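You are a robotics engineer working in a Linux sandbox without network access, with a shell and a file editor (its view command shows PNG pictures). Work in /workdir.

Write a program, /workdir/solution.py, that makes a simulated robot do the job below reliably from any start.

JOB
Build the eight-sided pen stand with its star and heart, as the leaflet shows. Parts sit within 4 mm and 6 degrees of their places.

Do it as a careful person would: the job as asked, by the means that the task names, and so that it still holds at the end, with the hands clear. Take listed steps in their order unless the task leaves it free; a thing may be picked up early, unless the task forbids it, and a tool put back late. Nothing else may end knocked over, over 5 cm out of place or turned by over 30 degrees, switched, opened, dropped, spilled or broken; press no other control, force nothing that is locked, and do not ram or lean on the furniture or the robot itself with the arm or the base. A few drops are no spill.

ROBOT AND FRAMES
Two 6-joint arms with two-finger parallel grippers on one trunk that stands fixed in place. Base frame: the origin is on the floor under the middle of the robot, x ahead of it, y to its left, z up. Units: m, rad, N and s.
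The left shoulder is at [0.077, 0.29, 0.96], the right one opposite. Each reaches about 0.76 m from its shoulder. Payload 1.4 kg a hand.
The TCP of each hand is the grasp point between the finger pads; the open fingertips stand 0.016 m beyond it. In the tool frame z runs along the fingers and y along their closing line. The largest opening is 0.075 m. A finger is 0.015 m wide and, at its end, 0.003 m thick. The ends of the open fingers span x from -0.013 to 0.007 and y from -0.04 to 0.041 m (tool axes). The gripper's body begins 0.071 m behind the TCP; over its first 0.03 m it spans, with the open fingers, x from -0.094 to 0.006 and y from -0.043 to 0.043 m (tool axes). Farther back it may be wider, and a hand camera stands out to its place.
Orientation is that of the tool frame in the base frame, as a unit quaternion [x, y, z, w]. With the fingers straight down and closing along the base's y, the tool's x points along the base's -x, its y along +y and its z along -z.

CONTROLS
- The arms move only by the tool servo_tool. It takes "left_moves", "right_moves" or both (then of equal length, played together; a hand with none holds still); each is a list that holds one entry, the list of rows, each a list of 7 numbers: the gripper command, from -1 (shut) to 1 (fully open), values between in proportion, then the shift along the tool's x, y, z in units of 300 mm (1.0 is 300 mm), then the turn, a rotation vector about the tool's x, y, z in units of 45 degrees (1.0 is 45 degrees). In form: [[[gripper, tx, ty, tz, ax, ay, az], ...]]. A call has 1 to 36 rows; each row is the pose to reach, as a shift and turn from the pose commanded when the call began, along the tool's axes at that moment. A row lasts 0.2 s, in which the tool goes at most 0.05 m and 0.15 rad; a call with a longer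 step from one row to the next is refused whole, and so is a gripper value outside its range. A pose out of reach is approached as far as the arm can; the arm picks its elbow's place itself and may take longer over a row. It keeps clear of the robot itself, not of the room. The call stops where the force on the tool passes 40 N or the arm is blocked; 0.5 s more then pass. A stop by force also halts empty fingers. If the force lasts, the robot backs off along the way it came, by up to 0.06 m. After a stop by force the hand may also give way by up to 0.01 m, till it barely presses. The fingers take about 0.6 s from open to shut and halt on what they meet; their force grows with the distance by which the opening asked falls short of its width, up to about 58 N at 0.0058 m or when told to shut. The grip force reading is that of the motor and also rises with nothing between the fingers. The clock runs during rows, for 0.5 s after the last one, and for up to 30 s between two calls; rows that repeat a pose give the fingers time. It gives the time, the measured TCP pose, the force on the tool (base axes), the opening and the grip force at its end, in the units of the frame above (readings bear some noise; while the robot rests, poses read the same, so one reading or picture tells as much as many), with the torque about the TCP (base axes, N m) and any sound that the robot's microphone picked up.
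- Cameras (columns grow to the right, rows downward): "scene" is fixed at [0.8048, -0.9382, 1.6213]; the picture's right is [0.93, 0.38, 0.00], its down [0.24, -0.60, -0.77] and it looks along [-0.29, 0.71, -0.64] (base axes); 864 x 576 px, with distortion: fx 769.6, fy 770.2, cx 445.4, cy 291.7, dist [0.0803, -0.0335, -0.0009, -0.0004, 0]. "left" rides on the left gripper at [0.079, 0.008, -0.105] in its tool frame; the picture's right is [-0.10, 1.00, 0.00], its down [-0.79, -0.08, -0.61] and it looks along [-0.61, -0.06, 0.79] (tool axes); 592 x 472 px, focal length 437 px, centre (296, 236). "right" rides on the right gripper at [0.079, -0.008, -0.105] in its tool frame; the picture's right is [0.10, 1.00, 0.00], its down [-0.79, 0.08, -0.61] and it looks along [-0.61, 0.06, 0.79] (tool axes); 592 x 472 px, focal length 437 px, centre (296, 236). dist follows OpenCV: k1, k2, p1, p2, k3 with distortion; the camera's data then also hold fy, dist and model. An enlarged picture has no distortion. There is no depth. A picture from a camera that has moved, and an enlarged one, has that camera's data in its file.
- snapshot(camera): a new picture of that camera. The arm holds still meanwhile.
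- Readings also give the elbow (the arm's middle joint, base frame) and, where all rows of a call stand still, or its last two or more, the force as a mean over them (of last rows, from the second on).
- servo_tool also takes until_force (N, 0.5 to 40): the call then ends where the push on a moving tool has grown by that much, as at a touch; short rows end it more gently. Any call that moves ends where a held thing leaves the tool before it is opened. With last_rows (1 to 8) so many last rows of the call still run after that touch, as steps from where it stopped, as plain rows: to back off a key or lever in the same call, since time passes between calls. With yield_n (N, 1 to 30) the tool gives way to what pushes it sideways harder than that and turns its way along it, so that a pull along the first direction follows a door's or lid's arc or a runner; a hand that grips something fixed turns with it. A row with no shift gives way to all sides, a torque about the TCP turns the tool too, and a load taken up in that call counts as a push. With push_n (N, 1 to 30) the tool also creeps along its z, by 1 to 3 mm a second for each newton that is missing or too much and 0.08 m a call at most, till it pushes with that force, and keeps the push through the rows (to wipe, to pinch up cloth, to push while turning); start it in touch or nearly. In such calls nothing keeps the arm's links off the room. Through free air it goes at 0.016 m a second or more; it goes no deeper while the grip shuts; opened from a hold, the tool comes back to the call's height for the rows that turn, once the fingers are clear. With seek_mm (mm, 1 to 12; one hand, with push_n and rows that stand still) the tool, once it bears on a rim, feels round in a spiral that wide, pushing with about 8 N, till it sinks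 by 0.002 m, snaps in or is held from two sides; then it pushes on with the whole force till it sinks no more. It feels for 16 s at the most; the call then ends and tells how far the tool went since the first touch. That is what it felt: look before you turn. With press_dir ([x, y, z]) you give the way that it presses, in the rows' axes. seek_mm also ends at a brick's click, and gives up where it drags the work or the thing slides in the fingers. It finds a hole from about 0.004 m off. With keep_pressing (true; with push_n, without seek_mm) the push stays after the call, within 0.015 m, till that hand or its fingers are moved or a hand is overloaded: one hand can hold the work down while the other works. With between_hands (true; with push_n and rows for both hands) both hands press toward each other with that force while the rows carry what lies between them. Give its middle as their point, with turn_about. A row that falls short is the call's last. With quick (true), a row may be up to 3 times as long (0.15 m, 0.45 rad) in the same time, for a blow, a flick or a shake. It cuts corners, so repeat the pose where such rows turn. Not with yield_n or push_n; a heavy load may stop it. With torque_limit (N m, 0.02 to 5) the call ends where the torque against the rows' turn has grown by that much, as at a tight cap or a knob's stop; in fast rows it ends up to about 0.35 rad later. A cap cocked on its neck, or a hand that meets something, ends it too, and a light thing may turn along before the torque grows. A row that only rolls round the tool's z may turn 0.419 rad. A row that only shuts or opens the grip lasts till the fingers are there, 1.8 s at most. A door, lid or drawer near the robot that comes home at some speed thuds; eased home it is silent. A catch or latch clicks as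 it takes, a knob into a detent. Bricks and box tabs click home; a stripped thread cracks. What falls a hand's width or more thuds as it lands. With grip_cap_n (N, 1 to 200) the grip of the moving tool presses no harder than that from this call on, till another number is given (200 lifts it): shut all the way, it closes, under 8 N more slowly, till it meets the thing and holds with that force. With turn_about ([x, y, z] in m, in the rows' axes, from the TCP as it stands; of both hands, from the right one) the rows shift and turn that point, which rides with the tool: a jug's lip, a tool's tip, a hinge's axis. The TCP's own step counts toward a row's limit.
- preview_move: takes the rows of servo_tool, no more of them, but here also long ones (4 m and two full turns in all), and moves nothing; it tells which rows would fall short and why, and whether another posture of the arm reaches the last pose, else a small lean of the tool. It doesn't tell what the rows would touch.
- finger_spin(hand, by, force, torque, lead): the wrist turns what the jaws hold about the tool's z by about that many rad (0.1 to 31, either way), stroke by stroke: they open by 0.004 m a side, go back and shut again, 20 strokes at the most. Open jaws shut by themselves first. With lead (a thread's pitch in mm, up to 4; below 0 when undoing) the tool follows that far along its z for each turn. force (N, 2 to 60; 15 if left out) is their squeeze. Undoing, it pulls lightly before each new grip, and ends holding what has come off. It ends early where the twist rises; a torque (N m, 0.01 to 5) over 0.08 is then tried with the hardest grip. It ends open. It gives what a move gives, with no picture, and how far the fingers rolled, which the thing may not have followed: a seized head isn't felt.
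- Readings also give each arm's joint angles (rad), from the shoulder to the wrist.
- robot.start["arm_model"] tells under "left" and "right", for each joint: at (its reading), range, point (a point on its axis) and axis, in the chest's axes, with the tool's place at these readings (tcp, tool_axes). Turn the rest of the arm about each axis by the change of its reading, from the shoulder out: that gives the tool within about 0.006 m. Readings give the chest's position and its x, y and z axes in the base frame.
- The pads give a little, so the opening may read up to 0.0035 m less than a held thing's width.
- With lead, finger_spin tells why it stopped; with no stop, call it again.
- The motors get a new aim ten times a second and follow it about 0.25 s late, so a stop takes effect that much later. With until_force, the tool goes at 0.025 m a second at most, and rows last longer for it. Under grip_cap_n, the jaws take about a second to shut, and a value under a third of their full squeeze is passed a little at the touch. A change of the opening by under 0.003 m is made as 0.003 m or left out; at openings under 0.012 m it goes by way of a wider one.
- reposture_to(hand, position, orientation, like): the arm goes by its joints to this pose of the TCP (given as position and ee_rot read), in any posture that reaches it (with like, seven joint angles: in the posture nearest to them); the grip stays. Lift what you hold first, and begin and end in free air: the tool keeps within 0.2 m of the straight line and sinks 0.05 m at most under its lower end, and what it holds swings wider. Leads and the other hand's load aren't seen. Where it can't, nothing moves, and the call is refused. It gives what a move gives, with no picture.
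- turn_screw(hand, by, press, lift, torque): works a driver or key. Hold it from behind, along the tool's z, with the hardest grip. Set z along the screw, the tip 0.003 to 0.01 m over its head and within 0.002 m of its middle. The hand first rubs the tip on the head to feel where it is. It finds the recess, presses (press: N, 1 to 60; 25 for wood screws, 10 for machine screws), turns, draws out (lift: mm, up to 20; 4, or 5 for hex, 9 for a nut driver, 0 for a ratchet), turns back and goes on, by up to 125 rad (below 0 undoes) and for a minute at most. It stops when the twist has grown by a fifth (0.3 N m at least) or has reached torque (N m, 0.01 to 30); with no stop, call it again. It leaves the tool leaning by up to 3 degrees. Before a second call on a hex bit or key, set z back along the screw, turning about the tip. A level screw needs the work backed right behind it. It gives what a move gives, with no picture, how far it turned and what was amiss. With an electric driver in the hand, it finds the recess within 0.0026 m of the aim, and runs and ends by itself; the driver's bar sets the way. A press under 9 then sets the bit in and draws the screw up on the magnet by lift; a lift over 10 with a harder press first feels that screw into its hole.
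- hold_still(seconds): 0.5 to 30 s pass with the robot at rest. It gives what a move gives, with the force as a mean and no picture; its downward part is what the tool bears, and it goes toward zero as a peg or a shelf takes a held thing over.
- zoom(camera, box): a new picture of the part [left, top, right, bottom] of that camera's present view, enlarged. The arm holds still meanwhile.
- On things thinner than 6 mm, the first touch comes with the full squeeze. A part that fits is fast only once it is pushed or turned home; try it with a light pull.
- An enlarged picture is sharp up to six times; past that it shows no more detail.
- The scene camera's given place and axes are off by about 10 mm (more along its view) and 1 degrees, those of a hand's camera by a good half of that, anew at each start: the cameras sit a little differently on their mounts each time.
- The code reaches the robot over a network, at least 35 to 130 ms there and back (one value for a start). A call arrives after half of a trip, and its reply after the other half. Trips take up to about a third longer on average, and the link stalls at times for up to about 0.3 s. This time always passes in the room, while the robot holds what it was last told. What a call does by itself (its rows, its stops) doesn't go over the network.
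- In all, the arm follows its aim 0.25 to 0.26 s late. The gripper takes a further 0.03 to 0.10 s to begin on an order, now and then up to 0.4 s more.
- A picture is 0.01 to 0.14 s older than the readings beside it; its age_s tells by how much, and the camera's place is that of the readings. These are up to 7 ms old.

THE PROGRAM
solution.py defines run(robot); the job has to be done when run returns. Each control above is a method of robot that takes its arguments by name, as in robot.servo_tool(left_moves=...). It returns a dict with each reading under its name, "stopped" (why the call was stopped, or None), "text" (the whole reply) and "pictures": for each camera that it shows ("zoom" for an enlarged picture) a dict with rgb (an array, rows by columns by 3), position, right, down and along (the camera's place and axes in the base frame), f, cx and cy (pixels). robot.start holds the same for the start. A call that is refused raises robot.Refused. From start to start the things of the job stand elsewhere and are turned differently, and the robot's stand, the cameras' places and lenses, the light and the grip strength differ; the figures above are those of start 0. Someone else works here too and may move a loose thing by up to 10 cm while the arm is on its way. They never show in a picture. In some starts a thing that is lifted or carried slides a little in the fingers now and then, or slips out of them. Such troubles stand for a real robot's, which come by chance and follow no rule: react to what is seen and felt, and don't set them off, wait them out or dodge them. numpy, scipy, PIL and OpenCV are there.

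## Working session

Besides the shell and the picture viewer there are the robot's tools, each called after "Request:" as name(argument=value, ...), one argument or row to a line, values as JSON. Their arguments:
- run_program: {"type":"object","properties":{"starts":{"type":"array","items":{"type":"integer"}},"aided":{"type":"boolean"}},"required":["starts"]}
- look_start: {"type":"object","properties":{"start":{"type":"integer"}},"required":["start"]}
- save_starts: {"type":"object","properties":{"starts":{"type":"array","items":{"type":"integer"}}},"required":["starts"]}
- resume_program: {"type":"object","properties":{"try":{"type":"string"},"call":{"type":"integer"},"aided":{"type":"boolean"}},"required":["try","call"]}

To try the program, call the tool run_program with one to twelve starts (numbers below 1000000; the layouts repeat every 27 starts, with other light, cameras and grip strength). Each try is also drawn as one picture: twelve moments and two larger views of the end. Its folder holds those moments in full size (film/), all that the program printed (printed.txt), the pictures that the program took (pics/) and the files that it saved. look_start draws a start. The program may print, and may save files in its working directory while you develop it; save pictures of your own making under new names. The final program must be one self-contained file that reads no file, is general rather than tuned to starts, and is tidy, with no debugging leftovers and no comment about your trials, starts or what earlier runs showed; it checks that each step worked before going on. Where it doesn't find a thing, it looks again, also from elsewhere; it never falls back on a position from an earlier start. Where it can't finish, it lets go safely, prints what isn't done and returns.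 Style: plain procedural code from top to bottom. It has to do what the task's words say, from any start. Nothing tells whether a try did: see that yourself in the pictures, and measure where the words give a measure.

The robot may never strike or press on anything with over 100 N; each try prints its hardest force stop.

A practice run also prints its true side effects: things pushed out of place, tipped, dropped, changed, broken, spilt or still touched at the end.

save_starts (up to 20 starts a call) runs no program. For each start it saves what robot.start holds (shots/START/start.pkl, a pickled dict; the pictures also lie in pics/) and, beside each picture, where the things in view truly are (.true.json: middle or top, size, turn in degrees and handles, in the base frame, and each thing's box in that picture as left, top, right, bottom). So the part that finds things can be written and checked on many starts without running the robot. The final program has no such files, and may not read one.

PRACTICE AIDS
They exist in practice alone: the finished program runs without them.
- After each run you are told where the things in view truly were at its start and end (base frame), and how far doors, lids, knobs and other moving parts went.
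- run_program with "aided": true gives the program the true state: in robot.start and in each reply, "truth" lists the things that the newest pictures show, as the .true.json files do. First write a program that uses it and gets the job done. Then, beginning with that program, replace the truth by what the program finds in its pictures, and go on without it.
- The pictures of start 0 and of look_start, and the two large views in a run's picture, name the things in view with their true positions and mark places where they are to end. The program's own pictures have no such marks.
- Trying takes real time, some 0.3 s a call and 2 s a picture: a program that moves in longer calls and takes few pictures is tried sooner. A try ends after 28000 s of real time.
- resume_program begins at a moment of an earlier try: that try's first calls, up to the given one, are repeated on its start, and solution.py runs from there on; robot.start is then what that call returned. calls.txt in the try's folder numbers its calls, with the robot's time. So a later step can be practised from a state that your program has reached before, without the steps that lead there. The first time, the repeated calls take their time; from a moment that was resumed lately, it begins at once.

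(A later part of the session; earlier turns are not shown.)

Request:
run_program(
  starts=[360,361,362,363,364,365,366,367,368,369,370,371],
)

```text
start 360: the program ran to its end; ended at 2333 s after 1199 calls; force stops 0; side effects: none; picture: runs/080_start360/film.png
truly, at the start (base frame, m): pen stand base middle [0.637, 0.027, 0.76], turned 40.0 degrees; card liner middle [0.511, -0.076, 0.776], turned 21.0 degrees; eight-sided rim middle [0.734, -0.084, 0.749], turned 47.0 degrees; card star middle [0.525, 0.209, 0.814], turned -37.0 degrees; card heart middle [0.571, 0.172, 0.784], turned -37.0 degrees; plain stave middle [0.414, 0.056, 0.803], turned -37.0 degrees; green stave middle [0.441, 0.093, 0.803], turned -37.0 degrees; plain stave middle [0.484, 0.061, 0.803], turned -37.0 degrees; green stave middle [0.457, 0.024, 0.803], turned -37.0 degrees; plain stave middle [0.512, 0.097, 0.803], turned -37.0 degrees; green stave middle [0.469, 0.13, 0.803], turned -37.0 degrees; plain stave middle [0.496, 0.167, 0.803], turned -37.0 degrees; green stave middle [0.54, 0.134, 0.803], turned -37.0 degrees; stave holder middle [0.489, 0.111, 0.75], turned -37.0 degrees
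truly, at the end (base frame, m): pen stand base middle [0.558, -0.01, 0.76], turned 12.0 degrees; card liner middle [0.582, -0.004, 0.806], turned -21.0 degrees; eight-sided rim middle [0.583, -0.004, 0.866], turned 12.0 degrees; card star middle [0.502, -0.001, 0.822], turned 12.0 degrees; card heart middle [0.512, -0.045, 0.792], turned 11.0 degrees; plain stave middle [0.59, -0.035, 0.811], turned -168.0 degrees; green stave middle [0.599, 0.021, 0.811], turned -33.0 degrees; plain stave middle [0.612, 0.002, 0.811], turned -77.0 degrees; green stave middle [0.608, -0.02, 0.811], turned -122.0 degrees; plain stave middle [0.552, -0.011, 0.811], turned -78.0 degrees; green stave middle [0.567, -0.03, 0.811], turned -32.0 degrees; plain stave middle [0.577, 0.027, 0.811], turned -168.0 degrees; green stave middle [0.557, 0.012, 0.811], turned -123.0 degrees; stave holder middle [0.474, 0.117, 0.75], turned -44.0 degrees
Trouble: the base is not where it was
Trouble: the base does not get to its place
Trouble: the base does not get to its place
Trouble: the rim part is not where the right hand should hold it
Trouble: the base does not get to its place
Trouble: the base does not get to its place
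The pen stand is built.

start 361: the program ran to its end; ended at 804 s after 535 calls; force stops 0; side effects: none; picture: runs/080_start361/film.png
truly, at the start (base frame, m): pen stand base middle [0.603, 0.008, 0.76], turned 174.0 degrees; card liner middle [0.493, -0.129, 0.776], turned -15.0 degrees; eight-sided rim middle [0.661, -0.198, 0.749], turned 102.0 degrees; card star middle [0.515, 0.225, 0.814], turned -45.0 degrees; card heart middle [0.556, 0.181, 0.784], turned -45.0 degrees; plain stave middle [0.384, 0.089, 0.803], turned -45.0 degrees; green stave middle [0.416, 0.121, 0.803], turned -45.0 degrees; plain stave middle [0.454, 0.083, 0.803], turned -45.0 degrees; green stave middle [0.422, 0.051, 0.803], turned -45.0 degrees; plain stave middle [0.487, 0.116, 0.803], turned -45.0 degrees; green stave middle [0.448, 0.154, 0.803], turned -45.0 degrees; plain stave middle [0.481, 0.187, 0.803], turned -45.0 degrees; green stave middle [0.519, 0.149, 0.803], turned -45.0 degrees; stave holder middle [0.466, 0.133, 0.75], turned -45.0 degrees
truly, at the end (base frame, m): pen stand base middle [0.522, -0.004, 0.76], turned 17.0 degrees; card liner middle [0.547, 0.003, 0.806], turned -135.0 degrees; eight-sided rim middle [0.547, 0.004, 0.866], turned 107.0 degrees; card star middle [0.465, 0.004, 0.822], turned 17.0 degrees; card heart middle [0.48, -0.042, 0.792], turned 17.0 degrees; plain stave middle [0.576, 0.012, 0.811], turned -73.0 degrees; green stave middle [0.561, 0.03, 0.811], turned -28.0 degrees; plain stave middle [0.556, -0.027, 0.811], turned -163.0 degrees; green stave middle [0.575, -0.012, 0.811], turned -118.0 degrees; plain stave middle [0.538, 0.033, 0.811], turned -163.0 degrees; green stave middle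 [0.533, -0.024, 0.811], turned -27.0 degrees; plain stave middle [0.518, -0.006, 0.811], turned -73.0 degrees; green stave middle [0.519, 0.018, 0.811], turned -118.0 degrees; stave holder middle [0.463, 0.135, 0.75], turned -45.0 degrees
The pen stand is built.

start 362: the program ran to its end; ended at 920 s after 579 calls; force stops 0; side effects: none; picture: runs/080_start362/film.png
truly, at the start (base frame, m): pen stand base middle [0.605, -0.089, 0.76], turned -48.0 degrees; card liner middle [0.557, -0.192, 0.776], turned -28.0 degrees; eight-sided rim middle [0.685, -0.311, 0.749], turned 63.0 degrees; card star middle [0.5, 0.095, 0.814], turned -43.0 degrees; card heart middle [0.542, 0.053, 0.784], turned -43.0 degrees; plain stave middle [0.373, -0.046, 0.803], turned -43.0 degrees; green stave middle [0.405, -0.012, 0.803], turned -43.0 degrees; plain stave middle [0.444, -0.049, 0.803], turned -43.0 degrees; green stave middle [0.413, -0.083, 0.803], turned -43.0 degrees; plain stave middle [0.475, -0.015, 0.803], turned -43.0 degrees; green stave middle [0.436, 0.022, 0.803], turned -43.0 degrees; plain stave middle [0.467, 0.055, 0.803], turned -43.0 degrees; green stave middle [0.507, 0.019, 0.803], turned -43.0 degrees; stave holder middle [0.454, 0.001, 0.75], turned -43.0 degrees
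truly, at the end (base frame, m): pen stand base middle [0.53, -0.131, 0.76], turned 9.0 degrees; card liner middle [0.555, -0.127, 0.806], turned -63.0 degrees; eight-sided rim middle [0.556, -0.127, 0.866], turned 55.0 degrees; card star middle [0.475, -0.118, 0.822], turned 9.0 degrees; card heart middle [0.482, -0.163, 0.792], turned 8.0 degrees; plain stave middle [0.561, -0.158, 0.811], turned -170.0 degrees; green stave middle [0.573, -0.102, 0.811], turned -35.0 degrees; plain stave middle [0.586, -0.122, 0.811], turned -80.0 degrees; green stave middle [0.58, -0.145, 0.811], turned -126.0 degrees; plain stave middle [0.525, -0.132, 0.811], turned -81.0 degrees; green stave middle [0.537, -0.152, 0.811], turned -34.0 degrees; plain stave middle [0.55, -0.097, 0.811], turned -171.0 degrees; green stave middle [0.531, -0.109, 0.811], turned -126.0 degrees; stave holder middle [0.45, 0.004, 0.75], turned -43.0 degrees
The pen stand is built.

start 363: the program ran to its end; ended at 875 s after 525 calls; force stops 0; side effects: none; picture: runs/080_start363/film.png
truly, at the start (base frame, m): pen stand base middle [0.467, -0.109, 0.76], turned -135.0 degrees; card liner middle [0.583, -0.016, 0.776], turned 145.0 degrees; eight-sided rim middle [0.723, -0.273, 0.749], turned -109.0 degrees; card star middle [0.45, 0.111, 0.814], turned -42.0 degrees; card heart middle [0.493, 0.069, 0.784], turned -42.0 degrees; plain stave middle [0.325, -0.032, 0.803], turned -42.0 degrees; green stave middle [0.356, 0.003, 0.803], turned -42.0 degrees; plain stave middle [0.396, -0.033, 0.803], turned -42.0 degrees; green stave middle [0.365, -0.068, 0.803], turned -42.0 degrees; plain stave middle [0.427, 0.001, 0.803], turned -42.0 degrees; green stave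 middle [0.387, 0.037, 0.803], turned -42.0 degrees; plain stave middle [0.418, 0.071, 0.803], turned -42.0 degrees; green stave middle [0.458, 0.035, 0.803], turned -42.0 degrees; stave holder middle [0.405, 0.017, 0.75], turned -42.0 degrees; pen stand leaflet middle [0.723, 0.098, 0.873], turned -50.0 degrees
truly, at the end (base frame, m): pen stand base middle [0.51, -0.085, 0.76], turned 8.0 degrees; card liner middle [0.536, -0.08, 0.806], turned 8.0 degrees; eight-sided rim middle [0.536, -0.081, 0.866], turned -81.0 degrees; card star middle [0.456, -0.069, 0.822], turned 8.0 degrees; card heart middle [0.462, -0.115, 0.792], turned 8.0 degrees; plain stave middle [0.568, -0.077, 0.811], turned -82.0 degrees; green stave middle [0.555, -0.056, 0.811], turned -36.0 degrees; plain stave middle [0.541, -0.111, 0.811], turned -172.0 degrees; green stave middle [0.56, -0.099, 0.811], turned -127.0 degrees; plain stave middle [0.531, -0.05, 0.811], turned -171.0 degrees; green stave middle [0.517, -0.106, 0.811], turned -36.0 degrees; plain stave middle [0.505, -0.085, 0.811], turned -81.0 degrees; green stave middle [0.511, -0.062, 0.811], turned -127.0 degrees; stave holder middle [0.404, 0.018, 0.75], turned -42.0 degrees; pen stand leaflet middle [0.723, 0.098, 0.873], turned -50.0 degrees
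The pen stand is built.

start 364: the program ran to its end; ended at 832 s after 502 calls; force stops 0; side effects: none; picture: runs/080_start364/film.png
truly, at the start (base frame, m): pen stand base middle [0.579, -0.052, 0.76], turned -151.0 degrees; card liner middle [0.43, -0.108, 0.776], turned 67.0 degrees; eight-sided rim middle [0.675, -0.249, 0.749], turned 118.0 degrees; card star middle [0.448, 0.126, 0.814], turned -41.0 degrees; card heart middle [0.492, 0.085, 0.784], turned -41.0 degrees; plain stave middle [0.326, -0.018, 0.803], turned -41.0 degrees; green stave middle [0.357, 0.016, 0.803], turned -41.0 degrees; plain stave middle [0.397, -0.019, 0.803], turned -41.0 degrees; green stave middle [0.367, -0.054, 0.803], turned -41.0 degrees; plain stave middle [0.427, 0.015, 0.803], turned -41.0 degrees; green stave middle [0.387, 0.051, 0.803], turned -41.0 degrees; plain stave middle [0.417, 0.086, 0.803], turned -41.0 degrees; green stave middle [0.458, 0.05, 0.803], turned -41.0 degrees; stave holder middle [0.405, 0.031, 0.75], turned -41.0 degrees
truly, at the end (base frame, m): pen stand base middle [0.493, -0.09, 0.76], turned 12.0 degrees; card liner middle [0.517, -0.085, 0.806], turned -67.0 degrees; eight-sided rim middle [0.518, -0.085, 0.866], turned 102.0 degrees; card star middle [0.437, -0.077, 0.822], turned 11.0 degrees; card heart middle [0.447, -0.124, 0.792], turned 11.0 degrees; plain stave middle [0.547, -0.078, 0.811], turned -78.0 degrees; green stave middle [0.535, -0.06, 0.811], turned -33.0 degrees; plain stave middle [0.525, -0.114, 0.811], turned -168.0 degrees; green stave middle [0.543, -0.101, 0.811], turned -123.0 degrees; plain stave middle [0.512, -0.055, 0.811], turned -168.0 degrees; green stave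 middle [0.501, -0.111, 0.811], turned -33.0 degrees; plain stave middle [0.487, -0.091, 0.811], turned -78.0 degrees; green stave middle [0.491, -0.068, 0.811], turned -123.0 degrees; stave holder middle [0.404, 0.033, 0.75], turned -41.0 degrees
The pen stand is built.

start 365: the program ran to its end; ended at 859 s after 550 calls; force stops 0; side effects: none; picture: runs/080_start365/film.png
truly, at the start (base frame, m): pen stand base middle [0.595, -0.086, 0.76], turned 99.0 degrees; card liner middle [0.55, -0.28, 0.776], turned 51.0 degrees; eight-sided rim middle [0.689, -0.273, 0.749], turned 88.0 degrees; card star middle [0.485, 0.162, 0.814], turned -36.0 degrees; card heart middle [0.533, 0.125, 0.784], turned -36.0 degrees; plain stave middle [0.376, 0.008, 0.803], turned -36.0 degrees; green stave middle [0.403, 0.046, 0.803], turned -36.0 degrees; plain stave middle [0.447, 0.014, 0.803], turned -36.0 degrees; green stave middle [0.42, -0.024, 0.803], turned -36.0 degrees; plain stave middle [0.474, 0.051, 0.803], turned -36.0 degrees; green stave middle [0.431, 0.083, 0.803], turned -36.0 degrees; plain stave middle [0.458, 0.12, 0.803], turned -36.0 degrees; green stave middle [0.501, 0.088, 0.803], turned -36.0 degrees; stave holder middle [0.451, 0.064, 0.75], turned -36.0 degrees
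truly, at the end (base frame, m): pen stand base middle [0.536, -0.071, 0.76], turned 14.0 degrees; card liner middle [0.562, -0.065, 0.806], turned 26.0 degrees; eight-sided rim middle [0.563, -0.064, 0.866], turned 102.0 degrees; card star middle [0.48, -0.059, 0.822], turned 13.0 degrees; card heart middle [0.492, -0.106, 0.792], turned 13.0 degrees; plain stave middle [0.569, -0.095, 0.811], turned -166.0 degrees; green stave middle [0.578, -0.038, 0.811], turned -31.0 degrees; plain stave middle [0.593, -0.057, 0.811], turned -76.0 degrees; green stave middle [0.588, -0.081, 0.811], turned -121.0 degrees; plain stave middle [0.532, -0.072, 0.811], turned -77.0 degrees; green stave middle [0.546, -0.09, 0.811], turned -31.0 degrees; plain stave middle [0.555, -0.035, 0.811], turned -166.0 degrees; green stave middle [0.535, -0.049, 0.811], turned -121.0 degrees; stave holder middle [0.449, 0.066, 0.75], turned -36.0 degrees
The pen stand is built.

start 366: the program ran to its end; ended at 983 s after 665 calls; force stops 0; side effects: none; picture: runs/080_start366/film.png
truly, at the start (base frame, m): pen stand base middle [0.694, -0.094, 0.76], turned -36.0 degrees; card liner middle [0.67, -0.232, 0.776], turned -125.0 degrees; eight-sided rim middle [0.549, -0.133, 0.749], turned -31.0 degrees; card star middle [0.506, 0.165, 0.814], turned -40.0 degrees; card heart middle [0.55, 0.124, 0.784], turned -40.0 degrees; plain stave middle [0.386, 0.019, 0.803], turned -40.0 degrees; green stave middle [0.416, 0.054, 0.803], turned -40.0 degrees; plain stave middle [0.457, 0.019, 0.803], turned -40.0 degrees; green stave middle [0.427, -0.016, 0.803], turned -40.0 degrees; plain stave middle [0.486, 0.054, 0.803], turned -40.0 degrees; green stave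 middle [0.445, 0.089, 0.803], turned -40.0 degrees; plain stave middle [0.475, 0.124, 0.803], turned -40.0 degrees; green stave middle [0.516, 0.089, 0.803], turned -40.0 degrees; stave holder middle [0.464, 0.069, 0.75], turned -40.0 degrees
truly, at the end (base frame, m): pen stand base middle [0.538, -0.063, 0.76], turned 15.0 degrees; card liner middle [0.562, -0.057, 0.806], turned -132.0 degrees; eight-sided rim middle [0.562, -0.055, 0.866], turned -31.0 degrees; card star middle [0.481, -0.052, 0.822], turned 15.0 degrees; card heart middle [0.493, -0.099, 0.792], turned 13.0 degrees; plain stave middle [0.571, -0.086, 0.811], turned -165.0 degrees; green stave middle [0.578, -0.03, 0.811], turned -30.0 degrees; plain stave middle [0.592, -0.049, 0.811], turned -76.0 degrees; green stave middle [0.589, -0.072, 0.811], turned -120.0 degrees; plain stave middle [0.532, -0.064, 0.811], turned -75.0 degrees; green stave middle [0.547, -0.083, 0.811], turned -31.0 degrees; plain stave middle [0.555, -0.026, 0.811], turned -165.0 degrees; green stave middle [0.535, -0.041, 0.811], turned -120.0 degrees; stave holder middle [0.463, 0.071, 0.75], turned -41.0 degrees
The pen stand is built.

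start 367: the program ran to its end; ended at 880 s after 531 calls; force stops 0; side effects: none; picture: runs/080_start367/film.png
truly, at the start (base frame, m): pen stand base middle [0.568, -0.029, 0.76], turned -41.0 degrees; card liner middle [0.512, -0.161, 0.776], turned 66.0 degrees; eight-sided rim middle [0.628, -0.238, 0.749], turned -119.0 degrees; card star middle [0.439, 0.107, 0.814], turned -44.0 degrees; card heart middle [0.481, 0.064, 0.784], turned -44.0 degrees; plain stave middle [0.31, -0.031, 0.803], turned -44.0 degrees; green stave middle [0.342, 0.002, 0.803], turned -44.0 degrees; plain stave middle [0.381, -0.035, 0.803], turned -44.0 degrees; green stave middle [0.349, -0.069, 0.803], turned -44.0 degrees; plain stave middle [0.413, -0.002, 0.803], turned -44.0 degrees; green stave middle [0.374, 0.035, 0.803], turned -44.0 degrees; plain stave middle [0.406, 0.068, 0.803], turned -44.0 degrees; green stave middle [0.445, 0.031, 0.803], turned -44.0 degrees; stave holder middle [0.392, 0.015, 0.75], turned -44.0 degrees; pen stand leaflet middle [0.725, 0.109, 0.873], turned -42.0 degrees
truly, at the end (base frame, m): pen stand base middle [0.49, -0.086, 0.76], turned 10.0 degrees; card liner middle [0.515, -0.082, 0.806], turned 36.0 degrees; eight-sided rim middle [0.517, -0.082, 0.866], turned -126.0 degrees; card star middle [0.435, -0.071, 0.822], turned 9.0 degrees; card heart middle [0.443, -0.118, 0.792], turned 8.0 degrees; plain stave middle [0.521, -0.113, 0.811], turned -170.0 degrees; green stave middle [0.534, -0.058, 0.811], turned -35.0 degrees; plain stave middle [0.545, -0.077, 0.811], turned -80.0 degrees; green stave middle [0.54, -0.1, 0.811], turned -125.0 degrees; plain stave middle [0.485, -0.087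, 0.811], turned -80.0 degrees; green stave middle [0.498, -0.108, 0.811], turned -35.0 degrees; plain stave middle [0.51, -0.051, 0.811], turned -171.0 degrees; green stave middle [0.49, -0.064, 0.811], turned -125.0 degrees; stave holder middle [0.391, 0.016, 0.75], turned -44.0 degrees
Trouble: the base is not where it was
The pen stand is built.

start 368: the program ran to its end; ended at 820 s after 497 calls; force stops 0; side effects: none; picture: runs/080_start368/film.png
truly, at the start (base frame, m): pen stand base middle [0.561, -0.011, 0.76], turned 67.0 degrees; card liner middle [0.443, -0.098, 0.776], turned -69.0 degrees; eight-sided rim middle [0.588, -0.196, 0.749], turned -14.0 degrees; card star middle [0.444, 0.18, 0.814], turned -38.0 degrees; card heart middle [0.49, 0.142, 0.784], turned -38.0 degrees; plain stave middle [0.33, 0.029, 0.803], turned -38.0 degrees; green stave middle [0.358, 0.066, 0.803], turned -38.0 degrees; plain stave middle [0.401, 0.033, 0.803], turned -38.0 degrees; green stave middle [0.373, -0.004, 0.803], turned -38.0 degrees; plain stave middle [0.429, 0.069, 0.803], turned -38.0 degrees; green stave middle [0.387, 0.102, 0.803], turned -38.0 degrees; plain stave middle [0.415, 0.138, 0.803], turned -38.0 degrees; green stave middle [0.458, 0.105, 0.803], turned -38.0 degrees; stave holder middle [0.406, 0.083, 0.75], turned -38.0 degrees; pen stand leaflet middle [0.712, 0.154, 0.873], turned -42.0 degrees
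truly, at the end (base frame, m): pen stand base middle [0.506, -0.024, 0.76], turned 13.0 degrees; card liner middle [0.532, -0.018, 0.806], turned -110.0 degrees; eight-sided rim middle [0.533, -0.017, 0.866], turned -33.0 degrees; card star middle [0.451, -0.012, 0.822], turned 13.0 degrees; card heart middle [0.461, -0.059, 0.792], turned 13.0 degrees; plain stave middle [0.539, -0.048, 0.811], turned -167.0 degrees; green stave middle [0.548, 0.008, 0.811], turned -31.0 degrees; plain stave middle [0.562, -0.011, 0.811], turned -76.0 degrees; green stave middle [0.558, -0.035, 0.811], turned -122.0 degrees; plain stave middle [0.501, -0.025, 0.811], turned -77.0 degrees; green stave middle [0.516, -0.044, 0.811], turned -32.0 degrees; plain stave middle [0.525, 0.012, 0.811], turned -166.0 degrees; green stave middle [0.506, -0.002, 0.811], turned -122.0 degrees; stave holder middle [0.405, 0.086, 0.75], turned -38.0 degrees
The pen stand is built.

start 369: the program ran to its end; ended at 1006 s after 743 calls; force stops 0; side effects: none; picture: runs/080_start369/film.png
truly, at the start (base frame, m): pen stand base middle [0.607, -0.02, 0.76], turned 51.0 degrees; card liner middle [0.752, -0.18, 0.776], turned 110.0 degrees; eight-sided rim middle [0.618, -0.264, 0.749], turned 154.0 degrees; card star middle [0.49, 0.146, 0.814], turned -36.0 degrees; card heart middle [0.537, 0.11, 0.784], turned -36.0 degrees; plain stave middle [0.382, -0.009, 0.803], turned -36.0 degrees; green stave middle [0.409, 0.028, 0.803], turned -36.0 degrees; plain stave middle [0.453, -0.003, 0.803], turned -36.0 degrees; green stave middle [0.426, -0.04, 0.803], turned -36.0 degrees; plain stave middle [0.48, 0.035, 0.803], turned -36.0 degrees; green stave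 middle [0.436, 0.066, 0.803], turned -36.0 degrees; plain stave middle [0.463, 0.103, 0.803], turned -36.0 degrees; green stave middle [0.506, 0.072, 0.803], turned -36.0 degrees; stave holder middle [0.456, 0.048, 0.75], turned -36.0 degrees
truly, at the end (base frame, m): pen stand base middle [0.547, -0.079, 0.76], turned 11.0 degrees; card liner middle [0.573, -0.073, 0.806], turned 90.0 degrees; eight-sided rim middle [0.575, -0.074, 0.866], turned 146.0 degrees; card star middle [0.492, -0.068, 0.822], turned 11.0 degrees; card heart middle [0.501, -0.112, 0.792], turned 11.0 degrees; plain stave middle [0.579, -0.103, 0.811], turned -169.0 degrees; green stave middle [0.591, -0.048, 0.811], turned -34.0 degrees; plain stave middle [0.603, -0.068, 0.811], turned -79.0 degrees; green stave middle [0.598, -0.09, 0.811], turned -124.0 degrees; plain stave middle [0.543, -0.08, 0.811], turned -79.0 degrees; green stave middle [0.556, -0.098, 0.811], turned -34.0 degrees; plain stave middle [0.567, -0.044, 0.811], turned -169.0 degrees; green stave middle [0.548, -0.057, 0.811], turned -124.0 degrees; stave holder middle [0.452, 0.048, 0.75], turned -36.0 degrees
Trouble: the base is not where it was
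Trouble: the star part sits crooked
The pen stand is built.

start 370: the program ran to its end; ended at 902 s after 543 calls; force stops 0; side effects: none; picture: runs/080_start370/film.png
truly, at the start (base frame, m): pen stand base middle [0.492, -0.099, 0.76], turned 46.0 degrees; card liner middle [0.673, -0.318, 0.776], turned -142.0 degrees; eight-sided rim middle [0.555, -0.214, 0.749], turned 75.0 degrees; card star middle [0.448, 0.136, 0.814], turned -42.0 degrees; card heart middle [0.491, 0.094, 0.784], turned -42.0 degrees; plain stave middle [0.324, -0.007, 0.803], turned -42.0 degrees; green stave middle [0.354, 0.028, 0.803], turned -42.0 degrees; plain stave middle [0.395, -0.009, 0.803], turned -42.0 degrees; green stave middle [0.364, -0.043, 0.803], turned -42.0 degrees; plain stave middle [0.425, 0.026, 0.803], turned -42.0 degrees; green stave middle [0.385, 0.062, 0.803], turned -42.0 degrees; plain stave middle [0.416, 0.096, 0.803], turned -42.0 degrees; green stave middle [0.456, 0.06, 0.803], turned -42.0 degrees; stave holder middle [0.403, 0.042, 0.75], turned -42.0 degrees
truly, at the end (base frame, m): pen stand base middle [0.485, -0.088, 0.76], turned 10.0 degrees; card liner middle [0.51, -0.085, 0.806], turned -157.0 degrees; eight-sided rim middle [0.511, -0.084, 0.866], turned 54.0 degrees; card star middle [0.431, -0.076, 0.822], turned 10.0 degrees; card heart middle [0.438, -0.121, 0.792], turned 9.0 degrees; plain stave middle [0.516, -0.115, 0.811], turned -170.0 degrees; green stave middle [0.528, -0.06, 0.811], turned -35.0 degrees; plain stave middle [0.54, -0.08, 0.811], turned -80.0 degrees; green stave middle [0.535, -0.102, 0.811], turned -125.0 degrees; plain stave middle [0.48, -0.089, 0.811], turned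 -80.0 degrees; green stave middle [0.493, -0.11, 0.811], turned -35.0 degrees; plain stave middle [0.506, -0.054, 0.811], turned -170.0 degrees; green stave middle [0.486, -0.067, 0.811], turned -125.0 degrees; stave holder middle [0.402, 0.043, 0.75], turned -42.0 degrees
The pen stand is built.

start 371: the program ran to its end; ended at 879 s after 535 calls; force stops 0; side effects: none; picture: runs/080_start371/film.png
truly, at the start (base frame, m): pen stand base middle [0.641, -0.149, 0.76], turned 122.0 degrees; card liner middle [0.78, -0.065, 0.776], turned -35.0 degrees; eight-sided rim middle [0.537, 0.017, 0.749], turned -92.0 degrees; card star middle [0.464, 0.203, 0.814], turned -46.0 degrees; card heart middle [0.505, 0.159, 0.784], turned -46.0 degrees; plain stave middle [0.331, 0.07, 0.803], turned -46.0 degrees; green stave middle [0.364, 0.102, 0.803], turned -46.0 degrees; plain stave middle [0.402, 0.063, 0.803], turned -46.0 degrees; green stave middle [0.369, 0.031, 0.803], turned -46.0 degrees; plain stave middle [0.435, 0.095, 0.803], turned -46.0 degrees; green stave middle [0.397, 0.134, 0.803], turned -46.0 degrees; plain stave middle [0.43, 0.166, 0.803], turned -46.0 degrees; green stave middle [0.468, 0.127, 0.803], turned -46.0 degrees; stave holder middle [0.414, 0.113, 0.75], turned -46.0 degrees
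truly, at the end (base frame, m): pen stand base middle [0.489, -0.015, 0.76], turned 12.0 degrees; card liner middle [0.514, -0.01, 0.806], turned -157.0 degrees; eight-sided rim middle [0.514, -0.01, 0.866], turned -124.0 degrees; card star middle [0.433, -0.003, 0.822], turned 12.0 degrees; card heart middle [0.443, -0.049, 0.792], turned 12.0 degrees; plain stave middle [0.544, -0.004, 0.811], turned -78.0 degrees; green stave middle [0.532, 0.016, 0.811], turned -33.0 degrees; plain stave middle [0.52, -0.04, 0.811], turned -168.0 degrees; green stave middle [0.539, -0.027, 0.811], turned -123.0 degrees; plain stave middle [0.508, 0.021, 0.811], turned -168.0 degrees; green stave middle [0.497, -0.035, 0.811], turned -33.0 degrees; plain stave middle [0.484, -0.017, 0.811], turned -78.0 degrees; green stave middle [0.489, 0.007, 0.811], turned -124.0 degrees; stave holder middle [0.413, 0.113, 0.75], turned -46.0 degrees; pen stand leaflet middle [0.734, 0.182, 0.873], turned -45.0 degrees
The pen stand is built.
```

```bash
cd /workdir && cmp solution.py final_v7.py && echo same && python3 tmp/judge2.py <<'EOF'
360|558 -10 760 12|582 -4 806 0|583 -4 866 12|502 -1 822 12|512 -45 792 11|p 590 -35 811 -168|g 599 21 811 -33|p 612 2 811 -77|g 608 -20 811 -122|p 552 -11 811 -78|g 567 -30 811 -32|p 577 27 811 -168|g 557 12 811 -123
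361|522 -4 760 17|547 3 806 0|547 4 866 107|465 4 822 17|480 -42 792 17|p 576 12 811 -73|g 561 30 811 -28|p 556 -27 811 -163|g 575 -12 811 -118|p 538 33 811 -163|g 533 -24 811 -27|p 518 -6 811 -73|g 519 18 811 -118
362|530 -131 760 9|555 -127 806 0|556 -127 866 55|475 -118 822 9|482 -163 792 8|p 561 -158 811 -170|g 573 -102 811 -35|p 586 -122 811 -80|g 580 -145 811 -126|p 525 -132 811 -81|g 537 -152 811 -34|p 550 -97 811 -171|g 531 -109 811 -126
363|510 -85 760 8|536 -80 806 0|536 -81 866 -81|456 -69 822 8|462 -115 792 8|p 568 -77 811 -82|g 555 -56 811 -36|p 541 -111 811 -172|g 560 -99 811 -127|p 531 -50 811 -171|g 517 -106 811 -36|p 505 -85 811 -81|g 511 -62 811 -127
364|493 -90 760 12|517 -85 806 0|518 -85 866 102|437 -77 822 11|447 -124 792 11|p 547 -78 811 -78|g 535 -60 811 -33|p 525 -114 811 -168|g 543 -101 811 -123|p 512 -55 811 -168|g 501 -111 811 -33|p 487 -91 811 -78|g 491 -68 811 -123
365|536 -71 760 14|562 -65 806 0|563 -64 866 102|480 -59 822 13|492 -106 792 13|p 569 -95 811 -166|g 578 -38 811 -31|p 593 -57 811 -76|g 588 -81 811 -121|p 532 -72 811 -77|g 546 -90 811 -31|p 555 -35 811 -166|g 535 -49 811 -121
366|538 -63 760 15|562 -57 806 0|562 -55 866 -31|481 -52 822 15|493 -99 792 13|p 571 -86 811 -165|g 578 -30 811 -30|p 592 -49 811 -76|g 589 -72 811 -120|p 532 -64 811 -75|g 547 -83 811 -31|p 555 -26 811 -165|g 535 -41 811 -120
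367|490 -86 760 10|515 -82 806 0|517 -82 866 -126|435 -71 822 9|443 -118 792 8|p 521 -113 811 -170|g 534 -58 811 -35|p 545 -77 811 -80|g 540 -100 811 -125|p 485 -87 811 -80|g 498 -108 811 -35|p 510 -51 811 -171|g 490 -64 811 -125
368|506 -24 760 13|532 -18 806 0|533 -17 866 -33|451 -12 822 13|461 -59 792 13|p 539 -48 811 -167|g 548 8 811 -31|p 562 -11 811 -76|g 558 -35 811 -122|p 501 -25 811 -77|g 516 -44 811 -32|p 525 12 811 -166|g 506 -2 811 -122
369|547 -79 760 11|573 -73 806 0|575 -74 866 146|492 -68 822 11|501 -112 792 11|p 579 -103 811 -169|g 591 -48 811 -34|p 603 -68 811 -79|g 598 -90 811 -124|p 543 -80 811 -79|g 556 -98 811 -34|p 567 -44 811 -169|g 548 -57 811 -124
370|485 -88 760 10|510 -85 806 0|511 -84 866 54|431 -76 822 10|438 -121 792 9|p 516 -115 811 -170|g 528 -60 811 -35|p 540 -80 811 -80|g 535 -102 811 -125|p 480 -89 811 -80|g 493 -110 811 -35|p 506 -54 811 -170|g 486 -67 811 -125
371|489 -15 760 12|514 -10 806 0|514 -10 866 -124|433 -3 822 12|443 -49 792 12|p 544 -4 811 -78|g 532 16 811 -33|p 520 -40 811 -168|g 539 -27 811 -123|p 508 21 811 -168|g 497 -35 811 -33|p 484 -17 811 -78|g 489 7 811 -124
EOF
cat tmp/judge2.py; ls runs | tail -15; cat runs/080_start360/printed.txt
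```

```text
same
360 12 parts; worst 3.7 mm (star), 1 deg 1.6 0.7 3.7 0.7
361 12 parts; worst 1.6 mm (stave), 1 deg 0.6 0.4 0.4 0.7
362 12 parts; worst 2.6 mm (star), 2 deg 0.7 0.3 2.6 0.4
363 12 parts; worst 1.8 mm (stave), 1 deg 1.4 0.5 1.0 1.0
364 12 parts; worst 2.2 mm (stave), 1 deg 1.5 0.6 0.4 0.3
365 12 parts; worst 2.0 mm (stave), 2 deg 0.8 1.9 1.3 1.1
366 12 parts; worst 1.8 mm (stave), 2 deg 1.3 1.7 1.4 1.2
367 12 parts; worst 2.3 mm (stave), 2 deg 0.8 1.5 0.5 0.7
368 12 parts; worst 2.0 mm (rim), 1 deg 0.7 2.0 1.1 0.3
369 12 parts; worst 2.7 mm (star), 0 deg 1.1 2.5 2.7 0.7
370 12 parts; worst 2.9 mm (star), 1 deg 1.6 0.6 2.9 0.3
371 12 parts; worst 1.9 mm (stave), 1 deg 0.6 0.6 0.7 0.3
# lines: start | base x y z turn | liner | rim | star | heart | then staves as p/g x y turn (mm)
import sys,numpy as np
for line in sys.stdin:
    F=[f.split() for f in line.strip().split('|')]
    if len(F)<3: continue
    b=np.array(F[1],float); c,s=np.cos(np.radians(b[3])),np.sin(np.radians(b[3])); out=[]
    for n,f in zip(['liner','rim','star','heart']+['stave']*8,F[2:]):
        g=f[0]=='g'; v=np.array(f[1:] if n=='stave' else f,float)
        d=v[:3]-b[:3]; q=np.array([c*d[0]+s*d[1]-26,-s*d[0]+c*d[1],d[2]]); ang=np.degrees(np.arctan2(q[1],q[0])); rel=v[3]-b[3]
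        if n=='stave':
            k=round((ang-45*g)/90)*90+45*g; w=(31.5*np.cos(np.radians(k)),31.5*np.sin(np.radians(k)),51); e=(rel-k)%180-90
        else: w,e=dict(liner=((0,0,46),0),rim=((0,0,106),(rel+22.5)%45-22.5),star=((-78,24,62),(rel+90)%180-90),heart=((-78,-24,32),(rel+90)%180-90))[n]
        out.append((np.linalg.norm(q-w),abs(e),n))
    print(F[0][0],len(out),'parts; worst %.1f mm (%s), %.0f deg'%(max(out)[0],max(out)[2],max(o[1] for o in out)),' '.join('%.1f'%o[0] for o in out[:4]))
079_start14
079_start3
079_start8
080_start360
080_start361
080_start362
080_start363
080_start364
080_start365
080_start366
080_start367
080_start368
080_start369
080_start370
080_start371
Trouble: the base is not where it was
Trouble: the base does not get to its place
Trouble: the base does not get to its place
Trouble: the rim part is not where the right hand should hold it
Trouble: the base does not get to its place
Trouble: the base does not get to its place
The pen stand is built.
```

```bash
cd /workdir && ls runs/080_start360 runs/080_start360/film; ls runs/080_start360/pics | wc -l; grep -n "does not get to its place" -B70 -A25 solution.py | sed -n 1,220p
```

```text
runs/080_start360:
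calls.txt
film
film.png
pics
printed.txt
solution.py

runs/080_start360/film:
00_0s.png
01_63s.png
02_119s.png
03_225s.png
04_347s.png
05_553s.png
06_800s.png
07_989s.png
08_1221s.png
09_1592s.png
10_1959s.png
11_2333s.png
836
1446-    staves = [name for name in group_of("base") if name in STAVES]
1447-    for name in staves:
1448-        frame = job.poses[name]
1449-        for quarter in range(4):
1450-            heading, width = yaw_of(frame) + quarter * 90 * DEG, (0.003, 0.019)[quarter % 2]
1451-            if abs(wrap(heading - bearing("right", frame[:3, 3]))) < 80 * DEG:
1452-                for tilt in (35, 45, 55):
1453-                    yield name, pad_pose(carry(frame, (0, 0, 0.109)), heading, tilt * DEG), width, width + 0.02, 200
1454-    if group_of("base") == ["base"]:
1455-        boss = carry(job.poses["base"], (0, 0, 0.046))
1456-        for tilt in range(35, 61, 5):
1457-            for swing in sorted(range(-60, 61, 15), key=abs):
1458-                yield "base", pad_pose(boss, bearing("right", boss) + swing * DEG, tilt * DEG), 0.047, FULL_OPENING, 200
1459-
1460-
1461-def plan_stroke(path):
1462-    """The grasp with which the right hand gets the base farthest along the path, and how many poses that is."""
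1463-    best, best_merit = (None, 0), 0
1464-    for choice in base_grasps():
1465-        name, grasp, _, wide, _ = choice
1466-        tools = [frame @ inv(path[0]) @ grasp for frame in path]
1467-        count = next((k for k, frame in enumerate(tools) if not in_reach("right", [frame, lifted(frame, 0.03)])), len(path))
1468-        gap = clearances("right", [grasp], wide, [name])[0]
1469-        if count + 1 <= best_merit or count < 2 or gap < 1 * MM:
1470-            continue
1471-        count = int(np.cumprod(clearances("right", tools[:count], wide, group_of("base")) > 8 * MM).sum())
1472-        merit = (count + min(gap, 0.006) / 0.01) / (1 + 2 * misses_like(grasp))
1473-        if count > 1 and merit > best_merit:
1474-            best, best_merit = (choice, count), merit
1475-    return best
1476-
1477-
1478-def slide_base(choice, path):
1479-    """Takes hold of the base, slides it along these poses and lets go where it has got to."""
1480-    name, grasp, width, wide, force = choice
1481-    pinch("right", name, grasp, wide, width, force)
1482-    relative = inv(job.poses["base"]) @ tool("right")
1483-    job.arms["right"].aim = joints("right")
1484-    play("right", [joints_for("right", lifted(frame @ relative, 1.5 * MM))[0] for frame in path + path[-1:]])
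1485-    displace(group_of("base"), path[-1] @ inv(job.poses["base"]))
1486-    if name != "base" and refit("base", 0.02):
1487-        step_through("right", job.poses["base"] @ relative)
1488-    here = tool("right")
1489-    grip("right", min(wide, width + 0.014) if name != "base" else wide)
1490-    step_through("right", lifted(here, 0.02), raised("right", here, 0.05, 0), pace=0.006)
1491-
1492-
1493-def bring_base(block):
1494-    """Gets the base to its place beside the holder, turned as asked, with no loose part where it has to turn."""
1495-    if "liner" in loose_parts() and not job.arms["right"].load:
1496-        stand_up()
1497-    for _ in range(7):
1498-        locate("base")
1499-        goal = work_pose(block)
1500-        far, turned = gap_between(job.poses["base"], goal)
1501-        if far < 0.015 and turned < 7 * DEG:
1502-            return
1503-        park("left")
1504-        for name in loose_parts():
1505-            locate(name)
1506-        path = plan_slide(goal)
1507-        choice, count = plan_stroke(path)
1508-        blocking = [name for name in loose_parts() if in_the_way(name, path) or (name == "liner" and count < min(len(path), 5))]
1509-        if job.arms["right"].load or blocking:
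1510-            set_aside(job.arms["right"].load or blocking[0], path + work_sweep())
1511-        elif choice is None:
1512-            raise Stuck("the right hand gets no hold on the base")
1513-        else:
1514-            slide_base(choice, path[:count])
1515-            park("right")
1516:    raise Stuck("the base does not get to its place")
1517-
1518-
1519-# ---------------------------------------------------------------- taking up a stick that has fallen
1520-# Lying, it can be held only by its edges. So the right hand takes it up and passes it to the left one.
1521-
1522-LYING = turn(y=90 * DEG) @ turn(z=90 * DEG)
1523-TIP = np.array([5.5, 0, 15.5]) * MM
1524-EDGE_OPENING = 0.036
1525-
1526-
1527-def likeness(view, things, others):
1528-    """How closely the outline of things that lie about here can be laid on a view."""
1529-    things = moved(fit([view], things, others, reaches_for(0), [2 * MM] * 3 + [2 * DEG] * 3)[0], things)
1530-    outline, scale = outline_of(view, things, others), view["f"] / distance_to(view, things)
1531-    if not len(outline[0]):
1532-        return 0
1533-    offsets, weights = find_edges(view, outline, max(1.5 * MM * scale, 1.5))
1534-    return ((weights > 0.1) * np.exp(-(offsets / scale / (0.5 * MM)) ** 2) - 0.33).sum()
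1535-
1536-
1537-def match_fallen(views, kind, middle, others):
1538-    """Fits a stick to the views, near this pose of its middle at the table's level or above. Gives its pose, or None."""
1539-    centre, tries = shift(z=middle_of(kind)), []
1540-    for along, (level, slope) in product((0, -0.04, 0.04), ((2, 0), (12, 0), (22, 0), (14, 14), (14, -14))):
1541-        spot = on_level(views[0], project(views[0], carry(middle, (0, 0, along))), TABLE + level * MM)
```

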